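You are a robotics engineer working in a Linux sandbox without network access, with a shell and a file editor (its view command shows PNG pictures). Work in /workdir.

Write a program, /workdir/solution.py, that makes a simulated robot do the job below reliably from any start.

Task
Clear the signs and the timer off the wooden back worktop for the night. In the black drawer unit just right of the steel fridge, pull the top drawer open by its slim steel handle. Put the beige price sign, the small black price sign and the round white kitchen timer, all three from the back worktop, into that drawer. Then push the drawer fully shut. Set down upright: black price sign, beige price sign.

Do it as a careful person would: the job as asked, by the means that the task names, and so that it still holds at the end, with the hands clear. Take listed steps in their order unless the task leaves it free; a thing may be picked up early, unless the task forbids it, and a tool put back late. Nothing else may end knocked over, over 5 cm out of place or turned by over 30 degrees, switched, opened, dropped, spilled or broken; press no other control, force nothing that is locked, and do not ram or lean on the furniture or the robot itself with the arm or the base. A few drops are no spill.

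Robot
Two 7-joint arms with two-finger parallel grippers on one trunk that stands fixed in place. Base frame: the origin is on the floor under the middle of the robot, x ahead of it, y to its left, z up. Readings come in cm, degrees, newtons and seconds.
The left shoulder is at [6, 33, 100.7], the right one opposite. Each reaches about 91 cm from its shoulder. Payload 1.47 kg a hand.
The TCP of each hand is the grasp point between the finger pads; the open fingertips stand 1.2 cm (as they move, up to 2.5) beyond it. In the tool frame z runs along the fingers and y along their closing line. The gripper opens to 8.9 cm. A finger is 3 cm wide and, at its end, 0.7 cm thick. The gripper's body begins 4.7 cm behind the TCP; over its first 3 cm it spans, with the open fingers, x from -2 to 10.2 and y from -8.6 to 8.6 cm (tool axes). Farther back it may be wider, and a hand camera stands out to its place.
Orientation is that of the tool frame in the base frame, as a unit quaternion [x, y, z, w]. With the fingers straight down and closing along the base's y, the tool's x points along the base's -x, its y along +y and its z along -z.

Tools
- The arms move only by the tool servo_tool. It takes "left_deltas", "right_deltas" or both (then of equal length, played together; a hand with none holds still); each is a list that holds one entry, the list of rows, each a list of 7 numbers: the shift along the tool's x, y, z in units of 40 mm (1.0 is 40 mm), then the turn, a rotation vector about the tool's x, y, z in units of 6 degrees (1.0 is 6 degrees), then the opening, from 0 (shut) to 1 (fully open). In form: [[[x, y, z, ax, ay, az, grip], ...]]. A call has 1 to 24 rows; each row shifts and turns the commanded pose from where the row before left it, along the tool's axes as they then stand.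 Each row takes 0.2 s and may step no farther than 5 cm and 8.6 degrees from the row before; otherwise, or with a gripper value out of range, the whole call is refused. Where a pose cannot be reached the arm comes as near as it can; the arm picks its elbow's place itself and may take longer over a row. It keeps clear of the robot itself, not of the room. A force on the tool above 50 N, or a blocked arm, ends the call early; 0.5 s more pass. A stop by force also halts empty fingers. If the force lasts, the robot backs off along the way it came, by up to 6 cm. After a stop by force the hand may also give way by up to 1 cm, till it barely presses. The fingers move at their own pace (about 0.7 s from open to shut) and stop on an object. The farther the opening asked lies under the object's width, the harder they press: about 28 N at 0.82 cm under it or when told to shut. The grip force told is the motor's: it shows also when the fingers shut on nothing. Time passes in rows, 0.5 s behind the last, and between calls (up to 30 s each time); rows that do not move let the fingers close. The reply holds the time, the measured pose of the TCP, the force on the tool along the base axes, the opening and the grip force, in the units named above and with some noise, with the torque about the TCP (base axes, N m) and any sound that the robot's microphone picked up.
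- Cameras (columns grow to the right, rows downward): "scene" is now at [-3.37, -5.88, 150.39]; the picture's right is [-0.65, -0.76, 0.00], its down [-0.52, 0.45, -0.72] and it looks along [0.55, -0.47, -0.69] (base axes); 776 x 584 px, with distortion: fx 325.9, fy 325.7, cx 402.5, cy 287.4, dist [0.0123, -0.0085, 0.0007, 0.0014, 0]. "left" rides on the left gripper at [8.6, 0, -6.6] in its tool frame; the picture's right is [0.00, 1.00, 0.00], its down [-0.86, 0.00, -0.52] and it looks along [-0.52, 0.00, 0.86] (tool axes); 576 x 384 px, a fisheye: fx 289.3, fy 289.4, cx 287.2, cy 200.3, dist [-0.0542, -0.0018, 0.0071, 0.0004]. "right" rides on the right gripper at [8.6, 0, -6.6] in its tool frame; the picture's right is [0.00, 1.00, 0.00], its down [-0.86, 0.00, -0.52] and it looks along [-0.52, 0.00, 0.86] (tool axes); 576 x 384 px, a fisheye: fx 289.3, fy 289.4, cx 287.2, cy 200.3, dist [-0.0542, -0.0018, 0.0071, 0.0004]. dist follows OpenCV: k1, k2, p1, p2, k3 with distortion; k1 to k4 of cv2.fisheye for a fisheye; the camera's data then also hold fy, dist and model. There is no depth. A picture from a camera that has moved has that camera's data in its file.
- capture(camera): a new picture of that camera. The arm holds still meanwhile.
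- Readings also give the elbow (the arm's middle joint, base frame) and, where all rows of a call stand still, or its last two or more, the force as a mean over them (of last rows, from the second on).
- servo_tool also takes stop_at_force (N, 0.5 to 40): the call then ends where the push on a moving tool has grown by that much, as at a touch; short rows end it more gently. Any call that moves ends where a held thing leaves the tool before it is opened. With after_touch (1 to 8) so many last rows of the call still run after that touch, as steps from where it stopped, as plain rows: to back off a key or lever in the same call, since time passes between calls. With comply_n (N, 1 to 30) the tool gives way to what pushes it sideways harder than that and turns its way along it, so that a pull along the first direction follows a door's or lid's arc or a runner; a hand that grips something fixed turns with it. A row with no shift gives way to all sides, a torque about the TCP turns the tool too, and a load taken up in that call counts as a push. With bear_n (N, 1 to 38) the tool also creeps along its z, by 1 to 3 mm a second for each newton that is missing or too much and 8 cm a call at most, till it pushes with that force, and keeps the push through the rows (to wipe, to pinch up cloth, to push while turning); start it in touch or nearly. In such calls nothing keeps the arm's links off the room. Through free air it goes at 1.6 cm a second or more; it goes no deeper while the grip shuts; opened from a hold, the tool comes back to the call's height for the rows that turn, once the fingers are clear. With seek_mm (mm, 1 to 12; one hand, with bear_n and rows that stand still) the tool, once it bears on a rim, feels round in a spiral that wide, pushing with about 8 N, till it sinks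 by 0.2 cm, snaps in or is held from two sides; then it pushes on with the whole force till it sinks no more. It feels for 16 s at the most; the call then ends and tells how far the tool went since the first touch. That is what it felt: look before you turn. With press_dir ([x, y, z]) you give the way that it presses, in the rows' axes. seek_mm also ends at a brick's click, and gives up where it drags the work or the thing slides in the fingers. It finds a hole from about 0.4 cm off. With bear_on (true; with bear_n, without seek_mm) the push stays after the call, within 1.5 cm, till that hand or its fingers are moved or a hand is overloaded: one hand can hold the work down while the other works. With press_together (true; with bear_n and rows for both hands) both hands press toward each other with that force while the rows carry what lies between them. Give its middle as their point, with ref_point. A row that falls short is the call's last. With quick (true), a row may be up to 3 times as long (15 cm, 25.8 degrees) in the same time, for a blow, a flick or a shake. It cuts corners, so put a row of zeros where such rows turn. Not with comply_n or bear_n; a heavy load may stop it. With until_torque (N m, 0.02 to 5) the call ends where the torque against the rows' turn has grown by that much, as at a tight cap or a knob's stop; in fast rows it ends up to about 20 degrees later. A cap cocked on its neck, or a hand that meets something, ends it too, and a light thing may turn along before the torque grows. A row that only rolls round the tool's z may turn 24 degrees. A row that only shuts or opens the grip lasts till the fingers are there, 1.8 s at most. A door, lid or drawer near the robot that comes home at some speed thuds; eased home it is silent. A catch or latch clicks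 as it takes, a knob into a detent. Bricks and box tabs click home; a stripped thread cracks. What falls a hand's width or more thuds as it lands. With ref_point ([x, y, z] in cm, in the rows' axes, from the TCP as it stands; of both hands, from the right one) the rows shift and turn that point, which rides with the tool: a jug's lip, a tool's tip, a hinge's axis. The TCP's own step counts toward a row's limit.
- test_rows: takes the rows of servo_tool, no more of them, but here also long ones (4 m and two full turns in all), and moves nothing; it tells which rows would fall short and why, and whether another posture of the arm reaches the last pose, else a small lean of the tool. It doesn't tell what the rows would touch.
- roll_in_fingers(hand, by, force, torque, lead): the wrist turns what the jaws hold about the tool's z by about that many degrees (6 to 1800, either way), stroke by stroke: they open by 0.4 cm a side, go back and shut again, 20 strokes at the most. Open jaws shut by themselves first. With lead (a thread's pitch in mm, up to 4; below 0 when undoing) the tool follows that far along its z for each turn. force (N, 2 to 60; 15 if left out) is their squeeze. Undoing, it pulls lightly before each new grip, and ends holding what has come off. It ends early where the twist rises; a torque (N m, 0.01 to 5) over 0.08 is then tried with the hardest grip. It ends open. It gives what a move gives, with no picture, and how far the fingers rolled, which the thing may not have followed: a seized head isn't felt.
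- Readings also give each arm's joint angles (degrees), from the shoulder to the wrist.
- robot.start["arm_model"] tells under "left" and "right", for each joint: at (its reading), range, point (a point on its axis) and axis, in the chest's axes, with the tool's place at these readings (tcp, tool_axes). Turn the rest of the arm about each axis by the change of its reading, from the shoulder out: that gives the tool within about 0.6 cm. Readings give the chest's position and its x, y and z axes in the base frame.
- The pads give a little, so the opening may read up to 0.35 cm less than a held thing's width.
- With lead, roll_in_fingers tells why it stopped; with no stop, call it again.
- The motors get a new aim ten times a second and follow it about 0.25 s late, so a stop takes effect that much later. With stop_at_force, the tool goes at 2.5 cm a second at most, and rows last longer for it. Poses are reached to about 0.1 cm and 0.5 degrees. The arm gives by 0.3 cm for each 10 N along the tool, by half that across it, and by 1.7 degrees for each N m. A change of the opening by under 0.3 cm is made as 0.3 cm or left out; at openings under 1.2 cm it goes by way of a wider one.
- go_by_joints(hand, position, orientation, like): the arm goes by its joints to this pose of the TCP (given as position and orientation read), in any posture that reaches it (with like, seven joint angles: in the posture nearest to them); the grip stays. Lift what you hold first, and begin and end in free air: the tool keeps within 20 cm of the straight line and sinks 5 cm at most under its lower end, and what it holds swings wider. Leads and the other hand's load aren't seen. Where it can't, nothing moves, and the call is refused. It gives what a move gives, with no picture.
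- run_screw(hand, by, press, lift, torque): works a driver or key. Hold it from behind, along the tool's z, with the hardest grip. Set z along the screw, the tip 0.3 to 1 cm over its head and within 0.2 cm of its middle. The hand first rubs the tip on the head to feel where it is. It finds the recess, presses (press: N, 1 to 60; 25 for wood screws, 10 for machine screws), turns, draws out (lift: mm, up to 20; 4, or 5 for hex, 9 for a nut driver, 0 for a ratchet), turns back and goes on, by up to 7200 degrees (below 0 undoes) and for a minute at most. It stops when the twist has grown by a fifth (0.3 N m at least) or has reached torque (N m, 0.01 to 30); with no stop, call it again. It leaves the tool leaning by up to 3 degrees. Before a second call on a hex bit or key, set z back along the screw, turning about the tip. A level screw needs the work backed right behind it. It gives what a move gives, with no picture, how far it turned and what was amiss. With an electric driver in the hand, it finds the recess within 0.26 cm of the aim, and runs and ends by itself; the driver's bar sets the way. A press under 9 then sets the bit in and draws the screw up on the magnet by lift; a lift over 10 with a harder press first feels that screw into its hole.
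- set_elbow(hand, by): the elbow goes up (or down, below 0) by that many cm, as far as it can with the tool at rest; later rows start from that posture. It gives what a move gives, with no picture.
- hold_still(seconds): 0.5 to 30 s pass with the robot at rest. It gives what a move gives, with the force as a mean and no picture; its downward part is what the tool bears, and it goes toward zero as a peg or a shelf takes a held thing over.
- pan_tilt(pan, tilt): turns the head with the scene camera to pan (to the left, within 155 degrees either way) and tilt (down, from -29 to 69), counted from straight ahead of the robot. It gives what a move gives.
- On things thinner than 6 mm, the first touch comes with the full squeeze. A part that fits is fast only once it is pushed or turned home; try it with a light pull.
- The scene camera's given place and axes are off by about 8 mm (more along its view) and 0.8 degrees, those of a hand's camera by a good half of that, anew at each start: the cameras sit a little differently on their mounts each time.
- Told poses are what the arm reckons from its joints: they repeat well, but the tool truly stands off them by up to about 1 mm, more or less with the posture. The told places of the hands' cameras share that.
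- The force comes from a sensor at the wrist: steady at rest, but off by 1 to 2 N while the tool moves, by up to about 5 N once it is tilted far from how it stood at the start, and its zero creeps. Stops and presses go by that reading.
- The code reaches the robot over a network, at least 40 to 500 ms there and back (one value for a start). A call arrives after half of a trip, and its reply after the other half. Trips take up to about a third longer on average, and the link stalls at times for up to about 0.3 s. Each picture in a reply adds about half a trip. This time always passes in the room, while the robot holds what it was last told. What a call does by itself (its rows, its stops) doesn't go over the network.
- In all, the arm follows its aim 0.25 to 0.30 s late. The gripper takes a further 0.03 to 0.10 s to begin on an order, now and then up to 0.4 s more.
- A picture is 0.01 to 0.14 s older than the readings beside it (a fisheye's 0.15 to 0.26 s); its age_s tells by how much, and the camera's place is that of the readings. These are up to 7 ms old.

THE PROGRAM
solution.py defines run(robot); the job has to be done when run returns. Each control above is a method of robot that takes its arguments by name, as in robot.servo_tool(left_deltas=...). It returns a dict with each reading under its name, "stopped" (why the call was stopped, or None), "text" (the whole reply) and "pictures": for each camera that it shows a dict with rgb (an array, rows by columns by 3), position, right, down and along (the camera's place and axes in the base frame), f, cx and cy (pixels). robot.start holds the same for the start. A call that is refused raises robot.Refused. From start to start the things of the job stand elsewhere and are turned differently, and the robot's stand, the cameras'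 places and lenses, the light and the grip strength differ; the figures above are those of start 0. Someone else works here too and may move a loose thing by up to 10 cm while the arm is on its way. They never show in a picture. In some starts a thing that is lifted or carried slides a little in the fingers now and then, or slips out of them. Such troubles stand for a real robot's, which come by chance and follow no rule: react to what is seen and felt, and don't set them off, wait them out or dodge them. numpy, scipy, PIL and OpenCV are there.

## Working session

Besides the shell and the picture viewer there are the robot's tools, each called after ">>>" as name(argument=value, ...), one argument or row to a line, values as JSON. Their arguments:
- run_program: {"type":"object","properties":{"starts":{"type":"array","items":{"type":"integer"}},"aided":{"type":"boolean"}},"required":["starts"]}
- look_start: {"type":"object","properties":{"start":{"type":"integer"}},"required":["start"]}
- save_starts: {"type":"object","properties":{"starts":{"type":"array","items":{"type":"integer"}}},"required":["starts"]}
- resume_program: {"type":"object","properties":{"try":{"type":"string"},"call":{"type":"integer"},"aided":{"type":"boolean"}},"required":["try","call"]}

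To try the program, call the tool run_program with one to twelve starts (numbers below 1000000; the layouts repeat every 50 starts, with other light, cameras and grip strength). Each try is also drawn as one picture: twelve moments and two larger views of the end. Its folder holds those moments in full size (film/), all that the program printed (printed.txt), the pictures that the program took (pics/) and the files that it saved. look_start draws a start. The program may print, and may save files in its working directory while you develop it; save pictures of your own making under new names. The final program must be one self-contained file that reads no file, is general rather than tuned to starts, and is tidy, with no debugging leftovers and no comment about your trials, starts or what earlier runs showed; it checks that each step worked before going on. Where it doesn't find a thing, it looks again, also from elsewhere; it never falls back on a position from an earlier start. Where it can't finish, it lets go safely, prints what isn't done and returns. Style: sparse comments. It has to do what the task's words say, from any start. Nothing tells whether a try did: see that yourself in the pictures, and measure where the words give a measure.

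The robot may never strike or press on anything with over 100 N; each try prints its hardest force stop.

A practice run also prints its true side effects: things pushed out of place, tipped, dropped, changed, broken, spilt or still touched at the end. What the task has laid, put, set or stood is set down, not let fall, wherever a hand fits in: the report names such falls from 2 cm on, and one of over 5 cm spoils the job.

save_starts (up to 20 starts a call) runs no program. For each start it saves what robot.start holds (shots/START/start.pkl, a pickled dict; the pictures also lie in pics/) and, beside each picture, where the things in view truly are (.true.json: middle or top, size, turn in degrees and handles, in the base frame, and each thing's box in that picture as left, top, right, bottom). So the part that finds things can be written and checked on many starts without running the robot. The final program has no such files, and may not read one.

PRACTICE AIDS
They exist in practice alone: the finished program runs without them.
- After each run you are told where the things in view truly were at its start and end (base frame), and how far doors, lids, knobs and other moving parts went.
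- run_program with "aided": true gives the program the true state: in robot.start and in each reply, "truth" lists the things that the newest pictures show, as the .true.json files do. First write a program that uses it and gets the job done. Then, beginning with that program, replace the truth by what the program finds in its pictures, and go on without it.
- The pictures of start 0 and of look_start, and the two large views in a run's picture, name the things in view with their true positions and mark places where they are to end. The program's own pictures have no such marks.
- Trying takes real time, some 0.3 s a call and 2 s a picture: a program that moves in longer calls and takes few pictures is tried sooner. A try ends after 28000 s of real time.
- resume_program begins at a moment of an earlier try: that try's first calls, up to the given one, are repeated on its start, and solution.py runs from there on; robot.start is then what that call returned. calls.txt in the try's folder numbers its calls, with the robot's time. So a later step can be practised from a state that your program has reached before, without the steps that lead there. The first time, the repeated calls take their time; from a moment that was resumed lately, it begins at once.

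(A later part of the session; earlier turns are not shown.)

```bash
cd /workdir; ls -la . dev src runs; cat src/a_geom.py
```

```text
.:
total 40
drwxr-xr-x  8 agent agent 4096 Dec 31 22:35 .
drwxr-xr-x 22 root  root  4096 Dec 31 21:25 ..
drwxr-xr-x  3 agent agent 4096 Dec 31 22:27 dev
drwxr-xr-x  2 agent agent 4096 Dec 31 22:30 pics
drwxr-xr-x  7 agent agent 4096 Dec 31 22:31 runs
drwxr-xr-x 32 agent agent 4096 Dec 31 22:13 shots
-rw-r--r--  1 agent agent 2099 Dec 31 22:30 solution.py
drwxr-xr-x  2 agent agent 4096 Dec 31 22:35 src
drwxr-xr-x  3 agent agent 4096 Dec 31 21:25 start0
-rw-r--r--  1 agent agent 1103 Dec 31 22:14 tab.py

dev:
total 8928
drwxr-xr-x 3 agent agent    4096 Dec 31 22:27 .
drwxr-xr-x 8 agent agent    4096 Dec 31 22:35 ..
drwxr-xr-x 2 agent agent    4096 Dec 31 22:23 __pycache__
-rw-r--r-- 1 agent agent    7152 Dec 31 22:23 base.py
-rw-r--r-- 1 agent agent     511 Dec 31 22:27 caps.txt
-rw-r--r-- 1 agent agent 9088472 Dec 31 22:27 carve.pkl
-rw-r--r-- 1 agent agent    1302 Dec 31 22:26 carve.py
-rw-r--r-- 1 agent agent     906 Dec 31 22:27 carve2.py
-rw-r--r-- 1 agent agent     597 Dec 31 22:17 mont.py
-rw-r--r-- 1 agent agent     945 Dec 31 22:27 ov.py
-rw-r--r-- 1 agent agent     820 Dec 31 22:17 t1.py
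-rw-r--r-- 1 agent agent     505 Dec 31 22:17 truth.py
-rw-r--r-- 1 agent agent    1635 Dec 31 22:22 viz.py

runs:
total 28
drwxr-xr-x 7 agent agent 4096 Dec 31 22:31 .
drwxr-xr-x 8 agent agent 4096 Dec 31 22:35 ..
drwxr-xr-x 3 agent agent 4096 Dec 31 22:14 003_start4
drwxr-xr-x 4 agent agent 4096 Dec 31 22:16 004_start4
drwxr-xr-x 4 agent agent 4096 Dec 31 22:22 005_start4
drwxr-xr-x 4 agent agent 4096 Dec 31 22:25 006_start4
drwxr-xr-x 4 agent agent 4096 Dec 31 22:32 007_start4

src:
total 24
drwxr-xr-x 2 agent agent  4096 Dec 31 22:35 .
drwxr-xr-x 8 agent agent  4096 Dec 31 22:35 ..
-rw-r--r-- 1 agent agent 16289 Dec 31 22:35 a_geom.py
"""Put the two price signs and the kitchen timer into the top drawer and shut it.

Lengths are in cm, angles in degrees, poses are 4x4 matrices (often in batches).
The work is done in the counter's frame, which is found in the pictures: its origin
is on the floor under the worktop's front edge, level with the middle of the drawer
unit; x points to the wall, y to the left, z up.
"""
import cv2
import numpy as np
from scipy.spatial import cKDTree
from scipy.spatial.transform import Rotation

HANDS = ('left', 'right')
TIMER, BLACK, BEIGE, MUG, JUG = 'timer', 'black sign', 'beige sign', 'mug', 'jug'
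WORKTOP, DRAWER_FLOOR, HANDLE_HEIGHT = 91.0, 76.8, 80.5
OPEN = 8.9
LEAN = 12.0
# Clear L-shaped stands: width, length of the leaning plate, depth of the foot.
STANDS = {BEIGE: (12.0, 8.25, 4.0), BLACK: (7.8, 5.8, 2.55)}
TIMER_RADIUS, TIMER_HEIGHT = 3.1, 6.3

# Furniture, as x, y and z ranges.
WORKTOP_SLAB = (0, 60, -77, 250, 87.5, WORKTOP)
FURNITURE = [
    (4, 60, -77, 250, 0, 87.5),         # cabinets
    (-1, 4, -11, 11, 0, 68),            # lower drawer handles
    (-1, 4, 24.5, 250, 0, 87.5),        # fridge
    (-1, 4, -77, -62, 0, 87.5),         # cupboard handle
    (5.5, 60, -74, -38, 91, 103),       # oven base
    (1, 60, -74, -37.5, 103, 166),      # oven
    (-4, 1, -73, -38, 132.5, 136.5),    # oven handle
    (4, 60, 41, 130, 91, 147),          # espresso machine
    (-4, 4, 58, 130, 104, 135),         # its levers
    (34, 60, 24, 41, 91, 126),          # milk carton and grinder
    (41.3, 49, -17.2, -6.8, 91, 106),   # sugar
    (41, 60, -29, 15, 114, 146),        # shelf and vase
    (58, 70, -77, 250, 91, 220),        # wall
    (0, 60, -77, 52, 164, 220),         # hood
    (-200, 60, -200, -110, 0, 200),     # display case
    (-200, -112, -200, 250, 0, 200),    # front counter
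]
# The robot's plate, mast and head, in its base frame.
PLATE = (-13, 17.5, -46, 46, 66, 74.5)
MAST = [(-13.5, -6.5, -3.5, 3.5, 74, 146), (-16, 2, -9, 9, 141, 160)]

# Capsules round the right arm at zero angles, from the shoulder: link, two ends, radius.
ARM_CAPSULES = [
    (0, (0, 0, -22), (0, 0, -12), 6.0), (1, (0, -4, 0), (0, 4, 0), 5.4), (1, (0, -1, -7), (0, -1, -7), 5.2),
    (2, (0, 8, 0), (0, 7, 9), 5.2), (2, (0, 2, 11), (0, 0, 20), 5.0),
    (3, (2, 1, 24), (5.2, 3, 29.3), 4.9), (3, (5.2, -2.5, 29.3), (5.2, -2.5, 29.3), 4.9),
    (4, (5.2, -7.5, 29.3), (-2.5, -6.5, 37), 4.6), (4, (-2.5, -1, 39), (-2.5, 0, 49), 4.9),
    (5, (-2.5, -3, 53), (-2.5, -6.3, 57), 3.5), (5, (-2.5, -6.3, 60), (-2.5, -6, 63.5), 4.0),
    (6, (-2.5, -2, 63.5), (-2.5, 2.5, 63.5), 4.3), (6, (-6, 1, 64), (-6.5, 0, 67.5), 4.4),
    (6, (-10.1, 0, 63), (-10.1, 0, 69), 4.3),
]
# Balls round the gripper's body and camera, in the tool frame: x, y, z, radius.
PALM_BALLS = [(x, y, -6.5, 2.3) for x in (-0.7, 0.7) for y in (-3.2, 0, 3.2)] + [
    (0, -2.2, -9.5, 3.3), (0, 2.2, -9.5, 3.3), (0, -1.4, -13, 3.8), (0, 1.4, -13, 3.8), (0, 0, -17, 4.1),
    (0, -4.8, -16.4, 1.2), (0, 4.8, -16.4, 1.2), (-4.2, 0, -10, 2.5), (6, 0, -10.6, 1.3), (9, 0, -8.2, 2.4)]
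# Balls along a finger: x, y outward from the pad, z from the tip, radius.
FINGER_BALLS = [(x, r, z, r) for z, r in ((-0.4, 0.4), (-1.3, 0.55)) for x in (-1.1, 0, 1.1)] + [
    (x, r, z, r) for z, r in ((-2.4, 0.7), (-3.5, 0.8)) for x in (-0.8, 0.8)] + [
    (0, 1.5, -4.9, 1.3), (0, 2.6, -5.6, 1.4)]
FINGER_MARGIN, PALM_MARGIN, ARM_MARGIN = 0.3, 0.7, 1.6
JOINT_LOW = np.array([-170, -85, -150, 27, -168, -82, -170.0])
JOINT_HIGH = np.array([170, 110, 150, 160, 168, 150, 170.0])
JOINT_LEVER = np.radians([70, 70, 40, 50, 25, 27, 12])


class Failure(Exception):
    pass


def unit(v):
    return v / np.maximum(np.linalg.norm(v, axis=-1, keepdims=True), 1e-9)


def grid(*axes):
    return [a.ravel() for a in np.meshgrid(*axes, indexing='ij')]


def stack(*parts):
    return np.stack(np.broadcast_arrays(*parts), -1).astype(float)


def pose(p=(0, 0, 0), R=np.eye(3)):
    p, R = np.asarray(p, float), np.asarray(R, float)
    T = np.zeros(np.broadcast_shapes(p.shape[:-1], R.shape[:-2]) + (4, 4))
    T[..., :3, :3], T[..., :3, 3], T[..., 3, 3] = R, p, 1
    return T


def shift(x=0, y=0, z=0):
    return pose(stack(x, y, z))


def turn(axis, degrees):
    i = 'xyz'.index(axis)
    j, k = (i + 1) % 3, (i + 2) % 3
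    a = np.radians(degrees)
    T = pose(np.zeros(np.shape(a) + (3,)))
    T[..., j, j] = T[..., k, k] = np.cos(a)
    T[..., k, j], T[..., j, k] = np.sin(a), -np.sin(a)
    return T


def inverse(T):
    R = np.swapaxes(T[..., :3, :3], -1, -2)
    return pose(-(R @ T[..., :3, 3:])[..., 0], R)


def apply(T, points):
    return np.asarray(points) @ np.swapaxes(T[..., :3, :3], -1, -2) + T[..., None, :3, 3]


def rotation_vector(T):
    return Rotation.from_matrix(T[..., :3, :3]).as_rotvec(degrees=True)


def apart(A, B):
    """Distance and angle between two poses."""
    D = inverse(A) @ B
    return np.linalg.norm(D[:3, 3]), np.linalg.norm(rotation_vector(D))


DOWN = turn('y', 180)
HAND_CAMERA = pose((8.6, 0, -6.6)) @ turn('y', -31.1) @ turn('z', 90)


class Solid:
    """A box, grown by `rim` in its own x and y; a cylinder is a grown line."""

    def __init__(self, ranges, frame=np.eye(4), rim=0.0):
        low, high = np.reshape(ranges, (3, 2)).T
        self.frame = frame @ pose((low + high) / 2)
        self.half, self.rim = (high - low) / 2, rim
        reach = np.abs(self.frame[:3, :3]) @ (self.half + (rim, rim, 0))
        self.low, self.high = self.frame[:3, 3] - reach, self.frame[:3, 3] + reach

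    def distance(self, points):
        d = np.abs((points - self.frame[:3, 3]) @ self.frame[:3, :3]) - self.half
        side = np.hypot(np.maximum(d[..., 0], 0), np.maximum(d[..., 1], 0)) - self.rim
        side += np.minimum(np.maximum(d[..., 0], d[..., 1]), 0)
        outside = np.hypot(np.maximum(side, 0), np.maximum(d[..., 2], 0))
        return outside + np.minimum(np.maximum(side, d[..., 2]), 0)


def clearance(centres, radii, solids, enough=3.0):
    """For each set of balls, its least distance from the solids."""
    gap = np.full(len(centres), enough)
    if len(centres):
        low = centres.min(0) - radii[:, None] - enough
        high = centres.max(0) + radii[:, None] + enough
        for solid in solids:
            near = np.all((low < solid.high) & (high > solid.low), 1)
            if near.any():
                gap = np.minimum(gap, (solid.distance(centres[:, near]) - radii[near]).min(1))
    return gap


def drawer_solids(out):
    frame = shift(-out)
    return [Solid(r, frame) for r in [
        (4, 5.8, -24, 24, 69, 87.5), (5.8, 6.9, -21.2, 21.2, 74, 84.4),
        (5.8, 50, 20, 21.2, 74, 84.4), (5.8, 50, -21.2, -20, 74, 84.4),
        (-0.6, 0.6, -10, 10, 79.9, 81.1), (0, 4, 7.5, 8.5, 80, 81), (0, 4, -8.5, -7.5, 80, 81)]]


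def supports(out):
    return [Solid(WORKTOP_SLAB), Solid((5.8, 50, -21, 21, 74, DRAWER_FLOOR), shift(-out))]


def thing_solids(name, T):
    """A sign's frame is at the middle of its plate's lower edge, y to the back."""
    if name in STANDS:
        width, length, depth = STANDS[name]
        return [Solid((-width / 2, width / 2, -0.25, 0.25, 0, length), T @ turn('x', -LEAN)),
                Solid((-width / 2, width / 2, 0, depth, 0, 0.3), T)]
    if name == TIMER:
        return [Solid((0, 0, 0, 0, 0, TIMER_HEIGHT), T, TIMER_RADIUS)]
    return [Solid((0, 0, 0, 0, 0, 10), T, 4.2), Solid((0, 7, 0, 0, 1, 9.5), T, 1.2)]


def thing_balls(name):
    if name == TIMER:
        angle, z = grid(np.radians(np.arange(0, 360, 30)), (0.6, 3.1, 5.7))
        return stack(2.55 * np.cos(angle), 2.55 * np.sin(angle), z, 0.6)
    width, length, depth = STANDS[name]
    across = np.linspace(0.3 - width / 2, width / 2 - 0.3, 7)
    x, z = grid(across, np.linspace(0.3, length - 0.3, 4))
    points = np.vstack([apply(turn('x', -LEAN), stack(x, 0, z)), stack(across, depth - 0.3, 0.3)])
    return np.column_stack([points, np.full(len(points), 0.3)])


def gripper_balls(width):
    """Balls round the gripper at this opening, their radii with the margin to keep."""
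    tip = 1.2 + np.sqrt(5.5 ** 2 - (width / 2 - 0.85) ** 2) - 4.16
    finger = np.array(FINGER_BALLS) + (0, width / 2, tip, FINGER_MARGIN)
    knuckle = (0, 4.0 + 3.1 * width / OPEN, -4.4 - 2.2 * width / OPEN, 1.4 + FINGER_MARGIN)
    side = np.vstack([finger, knuckle])
    return np.vstack([side, side * (1, -1, 1, 1), np.array(PALM_BALLS) + (0, 0, 0, PALM_MARGIN)])


def ball_clearance(balls, poses, solids):
    flat = poses.reshape(-1, 4, 4)
    return clearance(apply(flat, balls[:, :3]), balls[:, 3], solids).reshape(poses.shape[:-2])


class Arm:
    def __init__(self, start, hand):
        model = start['arm_model'][hand]
        chest = pose(start['chest position'], np.transpose(start['chest axes']))
        axes = unit(np.array(model['axis']) @ chest[:3, :3].T)
        points = apply(chest, model['point'])
        tool = chest @ pose(model['tcp'], Rotation.from_matrix(np.transpose(model['tool_axes'])).as_matrix())
        for i in reversed(range(7)):
            R = Rotation.from_rotvec(-model['at'][i] * axes[i], degrees=True).as_matrix()
            back = pose(points[i] - R @ points[i], R)
            axes[i + 1:], points[i + 1:], tool = axes[i + 1:] @ R.T, apply(back, points[i + 1:]), back @ tool
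        self.axes, self.points, self.zero = axes, points, tool
        self.cross = np.cross(np.eye(3), axes[:, None])
        self.mount = np.eye(4)
        mirror = (1, -1 if hand == 'left' else 1, 1)
        balls = [(link, *(points[0] + p * mirror), radius) for link, a, b, radius in ARM_CAPSULES
                 for p in np.linspace(a, b, 1 + int(np.ceil(np.linalg.norm(np.subtract(a, b)) / 4.6)))]
        self.link, self.shape = np.array(balls)[:, 0].astype(int), np.array(balls)[:, 1:]
        spread = np.random.default_rng(0).normal(size=(60000, 7)) * (60, 35, 35, 45, 55, 50, 130)
        q = spread + (10, 15, 0, 95, 0, 45, 0)
        self.library = q[np.all((q > JOINT_LOW) & (q < JOINT_HIGH), 1)]
        self.index = cKDTree(self.features(self.tool(self.library)))

    @staticmethod
    def features(T):
        return np.concatenate([T[:, :3, 3], 25 * T[:, :3, 2], 14 * T[:, :3, 0]], 1)

    @property
    def shoulder(self):
        return apply(self.mount, self.points[:1])[0]

    def links(self, q):
        q = np.radians(np.atleast_2d(q))[..., None, None]
        R = np.eye(3) + np.sin(q) * self.cross + (1 - np.cos(q)) * (self.cross @ self.cross)
        joints = pose(self.points - (R @ self.points[..., None])[..., 0], R)
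        links = [np.broadcast_to(self.mount, (len(q), 4, 4))]
        for i in range(7):
            links.append(links[-1] @ joints[:, i])
        return np.stack(links, 1)

    def tool(self, q):
        return self.links(q)[:, 7] @ self.zero

    def within_reach(self, T):
        s = apply(inverse(T), self.shoulder[None])[..., 0, :]
        return np.hypot(np.hypot(s[..., 0], s[..., 1]) - 7.6, s[..., 2] + 24.7) < 64.8

    def seeds(self, T, count):
        return self.library[self.index.query(self.features(inverse(self.mount) @ T), count)[1]]

    def solve(self, T, q, steps=25):
        """Damped least squares from q; gives the angles and whether they reach T."""
        q = np.array(q, float)
        error = np.zeros(len(q))
        todo = np.arange(len(q))
        for _ in range(steps):
            if not len(todo):
                break
            links = self.links(q[todo])
            now = links[:, 7] @ self.zero
            spin = rotation_vector(T[todo] @ np.swapaxes(pose(R=now[:, :3, :3]), 1, 2))
            miss = np.concatenate([T[todo, :3, 3] - now[:, :3, 3], 25 * np.radians(spin)], 1)
            error[todo] = np.linalg.norm(miss, axis=1)
            axes = (links[:, 1:, :3, :3] @ self.axes[..., None])[..., 0]
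            points = apply(links[:, 1:], self.points[:, None])[:, :, 0]
            J = np.concatenate([np.cross(axes, now[:, None, :3, 3] - points), 25 * axes], 2)
            damping = (0.3 + 3 * error[todo])[:, None, None] * np.eye(6)
            step = J @ np.linalg.solve(np.swapaxes(J, 1, 2) @ J + damping, miss[..., None])
            q[todo] = np.clip(q[todo] + np.degrees(step[..., 0]), JOINT_LOW - 4, JOINT_HIGH + 4)
            todo = todo[error[todo] > 0.03]
        return q, (error < 0.1) & np.all((q > JOINT_LOW - 3) & (q < JOINT_HIGH + 3), 1)

    def follow(self, ways, q):
        """Joint paths along rows of poses, starting near q, and whether they hold."""
        q, good = self.solve(ways[:, 0], q, 35)
        path = [q]
        for i in range(1, ways.shape[1]):
            q = q.copy()
            q[good], reached = self.solve(ways[good, i], q[good])
            good[good] = reached
            good &= np.abs(q - path[-1]).max(1) < 35
            path.append(q)
        return np.stack(path, 1), good

    def balls(self, q, width):
        links = self.links(q)
        hand = gripper_balls(width)
        arm = apply(links[:, self.link], self.shape[:, None, :3])[:, :, 0]
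        centres = np.concatenate([arm, apply(links[:, 7] @ self.zero, hand[:, :3])], 1)
        return centres, np.concatenate([self.shape[:, 3] + ARM_MARGIN, hand[:, 3]])

    def clearance(self, q, width, solids):
        centres, radii = self.balls(q, width)
        link = np.concatenate([self.link, np.full(len(radii) - len(self.link), 7)])
        gap = clearance(centres[:, link > 0], radii[link > 0], solids)
        big = (link < 7) | (radii > 2.9)
        i, j = np.nonzero((link[None] - link[:, None] >= 3) & (link > 4) & big & big[:, None])
        own = np.linalg.norm(centres[:, i] - centres[:, j], axis=2) - radii[i] - radii[j] + ARM_MARGIN
        return np.minimum(gap, own.min(1))

    def solids(self, q, width):
        centres, radii = self.balls(q, width)
        return [Solid((0, 0, 0, 0, -r, r), pose(c), r) for c, r in zip(centres[0], radii) if r > 0.9]


def joint_distance(a, b):
    return np.linalg.norm((a - b) * JOINT_LEVER, axis=-1)


def awkwardness(q):
    near_limit = np.maximum(12 - np.minimum(q - JOINT_LOW, JOINT_HIGH - q), 0)
    return (np.abs(q[..., 2]) + np.abs(q[..., 4])) / 90 + near_limit.sum(-1) / 8


def tightness(gap):
    return np.where(gap < 0, np.inf, 1.5 * np.maximum(1.6 - gap, 0) ** 2)


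def route(start, goal, free, rng, rounds=14):
    """A short chain of straight joint moves on which free(q) holds, or None."""
    def open_between(a, b):
        passable = np.ones(len(a), bool)
        for spacing in (9.0, 1.5):
            edges = np.nonzero(passable)[0]
            if len(edges):
                counts = np.ceil(joint_distance(a[edges], b[edges]) / spacing).astype(int) + 1
                edge = np.repeat(edges, counts)
                part = np.concatenate([np.arange(1, n + 1) / n for n in counts])[:, None]
                passable[edge[~free(a[edge] + part * (b[edge] - a[edge]))]] = False
        return passable

    def length(chain):
        return joint_distance(np.array(chain[1:]), np.array(chain[:-1])).sum() if len(chain) > 1 else 0

    trees, tried = ([[start]], [[goal]]), set()
    for attempt in range(rounds):
        tips = [np.array([chain[-1] for chain in tree]) for tree in trees]
        total = joint_distance(tips[0][:, None], tips[1][None])
        total += np.add.outer(*[[length(chain) for chain in tree] for tree in trees])
        order = zip(*np.unravel_index(np.argsort(total, None), total.shape))
        pairs = [pair for pair, _ in zip((p for p in order if p not in tried), range(60))]
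        tried.update(pairs)
        if pairs:
            i, j = np.transpose(pairs)
            for k in np.nonzero(open_between(tips[0][i], tips[1][j]))[0]:
                return trees[0][i[k]] + trees[1][j[k]][::-1]
        for tree, own, other in zip(trees, tips, (goal, start)):
            parent = rng.integers(len(own), size=120) * (rng.random(120) < 0.6)
            noise = rng.normal(size=(120, 7)) / JOINT_LEVER * rng.uniform(1, 5 + 1.5 * attempt, (120, 1))
            new = own[parent] + rng.uniform(0, 0.6, (120, 1)) * (other - own[parent]) + noise
            new = np.clip(new, JOINT_LOW, JOINT_HIGH)
            keep = np.nonzero(free(new))[0][:30]
            keep = keep[open_between(own[parent[keep]], new[keep])]
            tree += [tree[parent[k]] + [new[k]] for k in keep]
    return None
```

```bash
cd /workdir; cat dev/base.py dev/truth.py dev/viz.py dev/mont.py; cat solution.py
```

```text
import numpy as np, cv2
from scipy.spatial.transform import Rotation as Rot

def unit(v):
    v = np.asarray(v, float)
    return v / np.linalg.norm(v)

def rotz(deg):
    return Rot.from_euler('z', deg, degrees=True).as_matrix()

def rotv(v):
    return Rot.from_rotvec(np.asarray(v,float), degrees=True).as_matrix()

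DOWN = np.diag([-1., 1., -1.])

class Cam:
    def __init__(s, d):
        s.d = d
        s.rgb = d.get('rgb')
        s.p = np.array(d['position'], float)
        R = np.array([d['right'], d['down'], d['along']], float)
        u, _, vt = np.linalg.svd(R)
        s.R = u @ vt
        s.f = np.array([d['f'], d.get('fy', d['f'])]); s.c = np.array([d['cx'], d['cy']])
        s.k = np.array(d['dist'], float); s.fish = d['model'] == 'fisheye'
    def project(s, P):
        q = (np.asarray(P, float) - s.p) @ s.R.T
        x, y, z = q[..., 0], q[..., 1], q[..., 2]
        k = s.k
        if s.fish:
            r = np.hypot(x, y) + 1e-9
            t = np.arctan2(r, z); t2 = t * t
            g = t * (1 + t2 * (k[0] + t2 * (k[1] + t2 * (k[2] + t2 * k[3])))) / r
            u, v = x * g, y * g
        else:
            z = np.maximum(z, 1e-3); x = x / z; y = y / z
            r2 = np.minimum(x * x + y * y, 4); g = 1 + r2 * (k[0] + r2 * (k[1] + r2 * k[4]))
            u = x * g + 2 * k[2] * x * y + k[3] * (r2 + 2 * x * x)
            v = y * g + k[2] * (r2 + 2 * y * y) + 2 * k[3] * x * y
        return np.stack([u, v], -1) * s.f + s.c
    def rays(s, uv):
        uv = np.asarray(uv, float); n = (uv - s.c) / s.f; k = s.k
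        if s.fish:
            r = np.linalg.norm(n, axis=-1) + 1e-9; t = r.copy()
            for _ in range(8):
                t2 = t * t; t = r / (1 + t2 * (k[0] + t2 * (k[1] + t2 * (k[2] + t2 * k[3]))))
            q = np.concatenate([n * (np.sin(t) / r)[..., None], np.cos(t)[..., None]], -1)
        else:
            x, y = n[..., 0], n[..., 1]
            for _ in range(8):
                r2 = x * x + y * y; g = 1 + r2 * (k[0] + r2 * (k[1] + r2 * k[4]))
                x, y = (n[..., 0] - 2 * k[2] * x * y - k[3] * (r2 + 2 * x * x)) / g, (n[..., 1] - k[2] * (r2 + 2 * y * y) - 2 * k[3] * x * y) / g
            q = np.stack([x, y, np.ones_like(x)], -1); q /= np.linalg.norm(q, axis=-1, keepdims=True)
        return q @ s.R
    def on_z(s, uv, z):
        d = s.rays(uv)
        return s.p + d * ((z - s.p[2]) / d[..., 2])[..., None]

class Bot:
    def __init__(s, robot):
        s.r = robot; s.last = robot.start; s.grip = {'left': 1., 'right': 1.}
    def pose(s, h):
        return np.array(s.last[h + '_position'], float), Rot.from_quat(s.last[h + '_orientation']).as_matrix()
    def rows(s, h, way, grip=None, step=4., turn=8.):
        p, R = s.pose(h); g = s.grip[h] if grip is None else grip; rows = []
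        for P, Q in way:
            P = np.asarray(P, float)
            rv = Rot.from_matrix(R.T @ Q).as_rotvec(degrees=True)
            n = max(1, int(np.ceil(max(np.linalg.norm(P - p) / step, np.linalg.norm(rv) / turn))))
            d = (P - p) / n
            for i in range(n):
                rows.append([*(R.T @ d / 4), *(rv / n / 6), g]); R = R @ rotv(rv / n)
            p = P
        return [[float(x) for x in r] for r in rows]
    def move(s, h, way, grip=None, step=4., turn=8., **kw):
        rows = s.rows(h, way, grip, step, turn)
        if grip is not None: s.grip[h] = grip
        for i in range(0, len(rows), 24):
            s.last = s.r.servo_tool(**{h + '_deltas': [rows[i:i + 24]]}, **kw)
            if s.last['stopped']: print('STOPPED', s.last['stopped']); break
        p, R = s.pose(h)
        print(h, 't', s.last['time_s'], 'err', np.round(p - way[-1][0], 2), round(np.degrees(Rot.from_matrix(R.T @ way[-1][1]).magnitude()), 1), 'q', s.last[h + '_joint angles'], 'F', s.last[h + '_wrist_force'], 'w', s.last[h + '_grip_width'], list(s.last.get('pictures', {})))
        return s.last

def skew(a):
    return np.array([[0, -a[2], a[1]], [a[2], 0, -a[0]], [-a[1], a[0], 0.]])

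class Arm:
    def __init__(s, start, h):
        m = start['arm_model'][h]
        C = np.array(start['chest axes']).T; c = np.array(start['chest position'])
        ax = np.array(m['axis']) @ C.T; ax /= np.linalg.norm(ax, axis=1)[:, None]
        pt = np.array(m['point']) @ C.T + c
        tcp = C @ m['tcp'] + c; T = C @ np.array(m['tool_axes']).T
        for i in range(6, -1, -1):
            R = rotv(-m['at'][i] * ax[i])
            ax[i + 1:] = ax[i + 1:] @ R.T; pt[i + 1:] = (pt[i + 1:] - pt[i]) @ R.T + pt[i]
            tcp = R @ (tcp - pt[i]) + pt[i]; T = R @ T
        s.ax, s.pt, s.tcp, s.T = ax, pt, tcp, Rot.from_matrix(T).as_matrix()
        s.lo, s.hi = np.array(m['range']).T
        s.K = np.array([skew(a) for a in ax]); s.K2 = s.K @ s.K
    def links(s, q):
        q = np.radians(np.atleast_2d(q)); n = len(q)
        R = np.broadcast_to(np.eye(3), (n, 3, 3)); t = np.zeros((n, 3)); Rs = []; ts = []
        for i in range(7):
            E = np.eye(3) + np.sin(q[:, i])[:, None, None] * s.K[i] + (1 - np.cos(q[:, i]))[:, None, None] * s.K2[i]
            R2 = R @ E; t = t + (R - R2) @ s.pt[i]; R = R2
            Rs.append(R); ts.append(t)
        return np.stack(Rs, 1), np.stack(ts, 1)
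    def fk(s, q):
        R, t = s.links(q)
        return R[:, 6] @ s.tcp + t[:, 6], R[:, 6] @ s.T
    def ik(s, P, Q, q, its=40):
        q = np.array(np.atleast_2d(q), float)
        for _ in range(its):
            R, t = s.links(q); p = R[:, 6] @ s.tcp + t[:, 6]
            e = np.concatenate([P - p, 25 * Rot.from_matrix(Q @ (R[:, 6] @ s.T).transpose(0, 2, 1)).as_rotvec()], 1)
            a = np.einsum('nkij,kj->nki', R, s.ax); o = np.einsum('nkij,kj->nki', R, s.pt) + t
            J = np.concatenate([np.cross(a, p[:, None] - o), 25 * a], 2)
            en = np.linalg.norm(e, axis=1)
            if en.max() < .01: break
            d = (J @ np.linalg.solve(J.transpose(0, 2, 1) @ J + (1 + 3 * en)[:, None, None] * np.eye(6), e[..., None]))[..., 0]
            q = np.clip(q + np.degrees(d), s.lo + 3, s.hi - 3)
        return q, en

def tool(az, pitch, roll=0):
    return rotz(az) @ rotv([0, -(90 - pitch), 0]) @ DOWN @ rotz(roll)

class Ex(Bot):
    def __init__(s,robot):
        super().__init__(robot); s.A={h:Arm(robot.start,h) for h in ('left','right')}; s.log=[]
    def goq(s,h,q):
        p,R=s.A[h].fk(q); t=s.last['time_s']
        try:
            s.last=s.r.go_by_joints(hand=h,position=p[0].tolist(),orientation=Rot.from_matrix(R[0]).as_quat().tolist(),like=[float(x) for x in q])
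            print('goq',np.round(q).tolist(),'->',s.last[h+'_joint angles'],round(s.last['time_s']-t,1),s.last['stopped'])
        except s.r.Refused as e: print('refused',e)
    def go(s,h,P,Q,q=None):
        if q is None: q=s.last[h+'_joint angles']
        q,e=s.A[h].ik(np.array(P,float),Q,q,100)
        if e[0]>.2: print('ik err',e)
        s.goq(h,q[0])
    def snap(s,c):
        r=s.r.capture(camera=c); s.log.append((r['pictures'][c],{k:v for k,v in s.last.items() if k not in('pictures','truth','text')},r.get('truth'))); return r
    def save(s,n='log.pkl'):
        import pickle; pickle.dump((s.r.start,s.log),open(n,'wb'))
import json,pickle,numpy as np
def load(i):
    th={}
    for c in ['scene','right','left']:
        for t in json.load(open(f'/workdir/shots/{i}/pics/000_{c}.true.json'))['things']: th[t['name']]=t
    s=pickle.load(open(f'/workdir/shots/{i}/start.pkl','rb'))
    return s,th
def frame(th):
    d=th['top right back counter drawer']
    a=np.array(d['axis'][:2],float); a/=np.linalg.norm(a)
    yaw=np.degrees(np.arctan2(-a[1],-a[0]))
    h=np.array(d['handles'][0]); o=h[:2]-a*d['now']
    return o,yaw
import json,cv2,numpy as np
from base import *
from mont import mont
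def pic(f):
    d=json.load(open(f.replace('.png','.json'))); d['rgb']=cv2.imread(f)[...,::-1].copy(); return d
def camk(f,o=(0,0),yaw=0):
    d=pic(f); R=rotz(-yaw)
    d['position']=R@(np.array(d['position'])-[o[0],o[1],0])
    for k in ('right','down','along'): d[k]=R@np.array(d[k])
    return Cam(d)
def rect(c,axis,val,ur,vr,res=10,gamma=1.,grid=5):
    # axis z: u=-Y, v=-X ; axis x: u=-Y, v=-Z ; axis y: u=X, v=-Z
    u=np.arange(ur[0],ur[1],np.sign(ur[1]-ur[0])/res); v=np.arange(vr[0],vr[1],np.sign(vr[1]-vr[0])/res)
    U,V=np.meshgrid(u,v); W=np.full_like(U,val)
    P={'z':np.stack([V,U,W],-1),'x':np.stack([W,U,V],-1),'y':np.stack([U,W,V],-1)}[axis]
    uv=c.project(P).astype(np.float32)
    im=cv2.remap(c.rgb,uv[...,0],uv[...,1],cv2.INTER_CUBIC)[...,::-1]
    im=(255*(im/255.)**gamma).astype(np.uint8).copy(); g=im.copy()
    for a in range(-200,250,grid):
        x=int(round(abs(a-ur[0])*res)); y=int(round(abs(a-vr[0])*res))
        if min(ur)<=a<=max(ur): cv2.line(g,(x,0),(x,9999),(0,255,0),1); cv2.putText(im,str(a),(x+1,10),0,.35,(0,0,255)); cv2.putText(g,str(a),(x+1,10),0,.35,(0,0,255))
        if min(vr)<=a<=max(vr): cv2.line(g,(0,y),(9999,y),(0,255,0),1); cv2.putText(im,str(a),(0,y-1),0,.35,(0,0,255)); cv2.putText(g,str(a),(0,y-1),0,.35,(0,0,255))
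    return cv2.addWeighted(im,.75,g,.25,0)
def tri(obs):
    A=np.zeros((3,3));b=np.zeros(3)
    for c,uv in obs:
        d=c.rays(np.array(uv,float)); M=np.eye(3)-np.outer(d,d); A+=M; b+=M@c.p
    P=np.linalg.solve(A,b); return P,[np.round(c.project(P)-uv,1).tolist() for c,uv in obs]
import sys,cv2,numpy as np
def mont(files,out,cols=2,scale=1.0):
    ims=[cv2.imread(f) if isinstance(f,str) else f for f in files]
    ims=[cv2.resize(i,None,fx=scale,fy=scale,interpolation=cv2.INTER_CUBIC if scale>1 else cv2.INTER_AREA) for i in ims]
    H=max(i.shape[0] for i in ims);W=max(i.shape[1] for i in ims)
    rows=-(-len(ims)//cols);M=np.zeros((rows*H,cols*W,3),np.uint8)
    for k,i in enumerate(ims): M[k//cols*H:k//cols*H+i.shape[0],k%cols*W:k%cols*W+i.shape[1]]=i
    cv2.imwrite(out,M)
if __name__=='__main__': mont(sys.argv[4:],sys.argv[1],int(sys.argv[2]),float(sys.argv[3]))
import sys; sys.path.insert(0,'/workdir/dev')
from base import *
def run(robot):
    b=Ex(robot)
    def tr(r,n): print([t for t in r['truth'] if t['name']==n])
    def grasp(c,yaw,lean,foot,up,a,alpha,flip):
        S=rotz(yaw)@rotv([-lean,0,0]); u,n,w=S.T
        P=np.array([c[0],c[1],91.])+rotz(yaw)@[0,foot,0]+w*up+u*a
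        z=-w*np.cos(np.radians(alpha))+u*np.sin(np.radians(alpha)); y=n*flip
        return P,np.stack([np.cross(y,z),y,z],1)
    b.go('left',[35,25,118],tool(-40,40,180),[-20,-20,0,120,0,50,0])
    h='right'; P,Q=grasp((57.9,-4.1),-100,10,-1.95,7.5,0,0,1)
    b.go(h,P-Q[:,2]*8,Q,[30,20,0,80,0,80,-60]); b.move(h,[(P-Q[:,2]*8,Q)]*3,grip=.45); b.snap(h)
    b.move(h,[(P,Q)],step=1,stop_at_force=3); b.snap(h)
    b.move(h,[(P,Q)],grip=0); print(b.last['right_gripper_force']); tr(b.snap(h),'beige price sign')
    b.move(h,[(P+[0,0,8],Q)],step=2); tr(b.snap(h),'beige price sign'); b.snap('scene')
    b.go('left',[42,14,108],tool(-50,-10,180)); b.snap('left')
    b.move(h,[(P+[-4,0,10],rotz(-60)@Q)]); b.snap('left')
    b.move(h,[(P+[-4,0,10],rotz(-120)@Q)]); b.snap('left')
    b.move(h,[(P+[0,0,8],rotz(-60)@Q),(P+[0,0,2],Q)])
    b.move(h,[(P-[0,0,1],Q)],step=.5,stop_at_force=3)
    b.move(h,[b.pose(h)],grip=.45); b.move(h,[(P-Q[:,2]*8,Q)]); tr(b.snap(h),'beige price sign')
    b.go(h,[40,-20,112],tool(40,60,180),[10,-20,0,120,0,50,0])
    h='left'; P,Q=grasp((72.9,3.1),-32,14,-1.3,5.3,-1,30,-1)
    b.move(h,[([50,15,118],b.pose(h)[1])])
    b.go(h,P-Q[:,2]*9+[0,0,3],Q,[25,30,0,70,0,50,0]); b.move(h,[(P-Q[:,2]*8,Q)]*3,grip=.45); b.snap(h)
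    b.move(h,[(P,Q)],step=1,stop_at_force=3); b.snap(h)
    b.move(h,[(P,Q)],grip=0); print(b.last['left_gripper_force']); tr(b.snap(h),'price sign')
    b.move(h,[(P-Q[:,2]*12,Q),([55,8,110],Q)],step=2); tr(b.snap(h),'price sign'); b.snap('scene')
    b.go('right',[46,-8,110],tool(60,-10,180)); b.snap('right')
    b.move(h,[([55,8,110],rotz(-50)@Q)]); b.snap('right')
    b.move(h,[([55,8,110],rotz(-50)@Q@rotz(-90))]); b.snap('right')
    b.move(h,[([55,8,110],rotz(-50)@Q@rotz(-150))]); b.snap('right')
    b.save()
```

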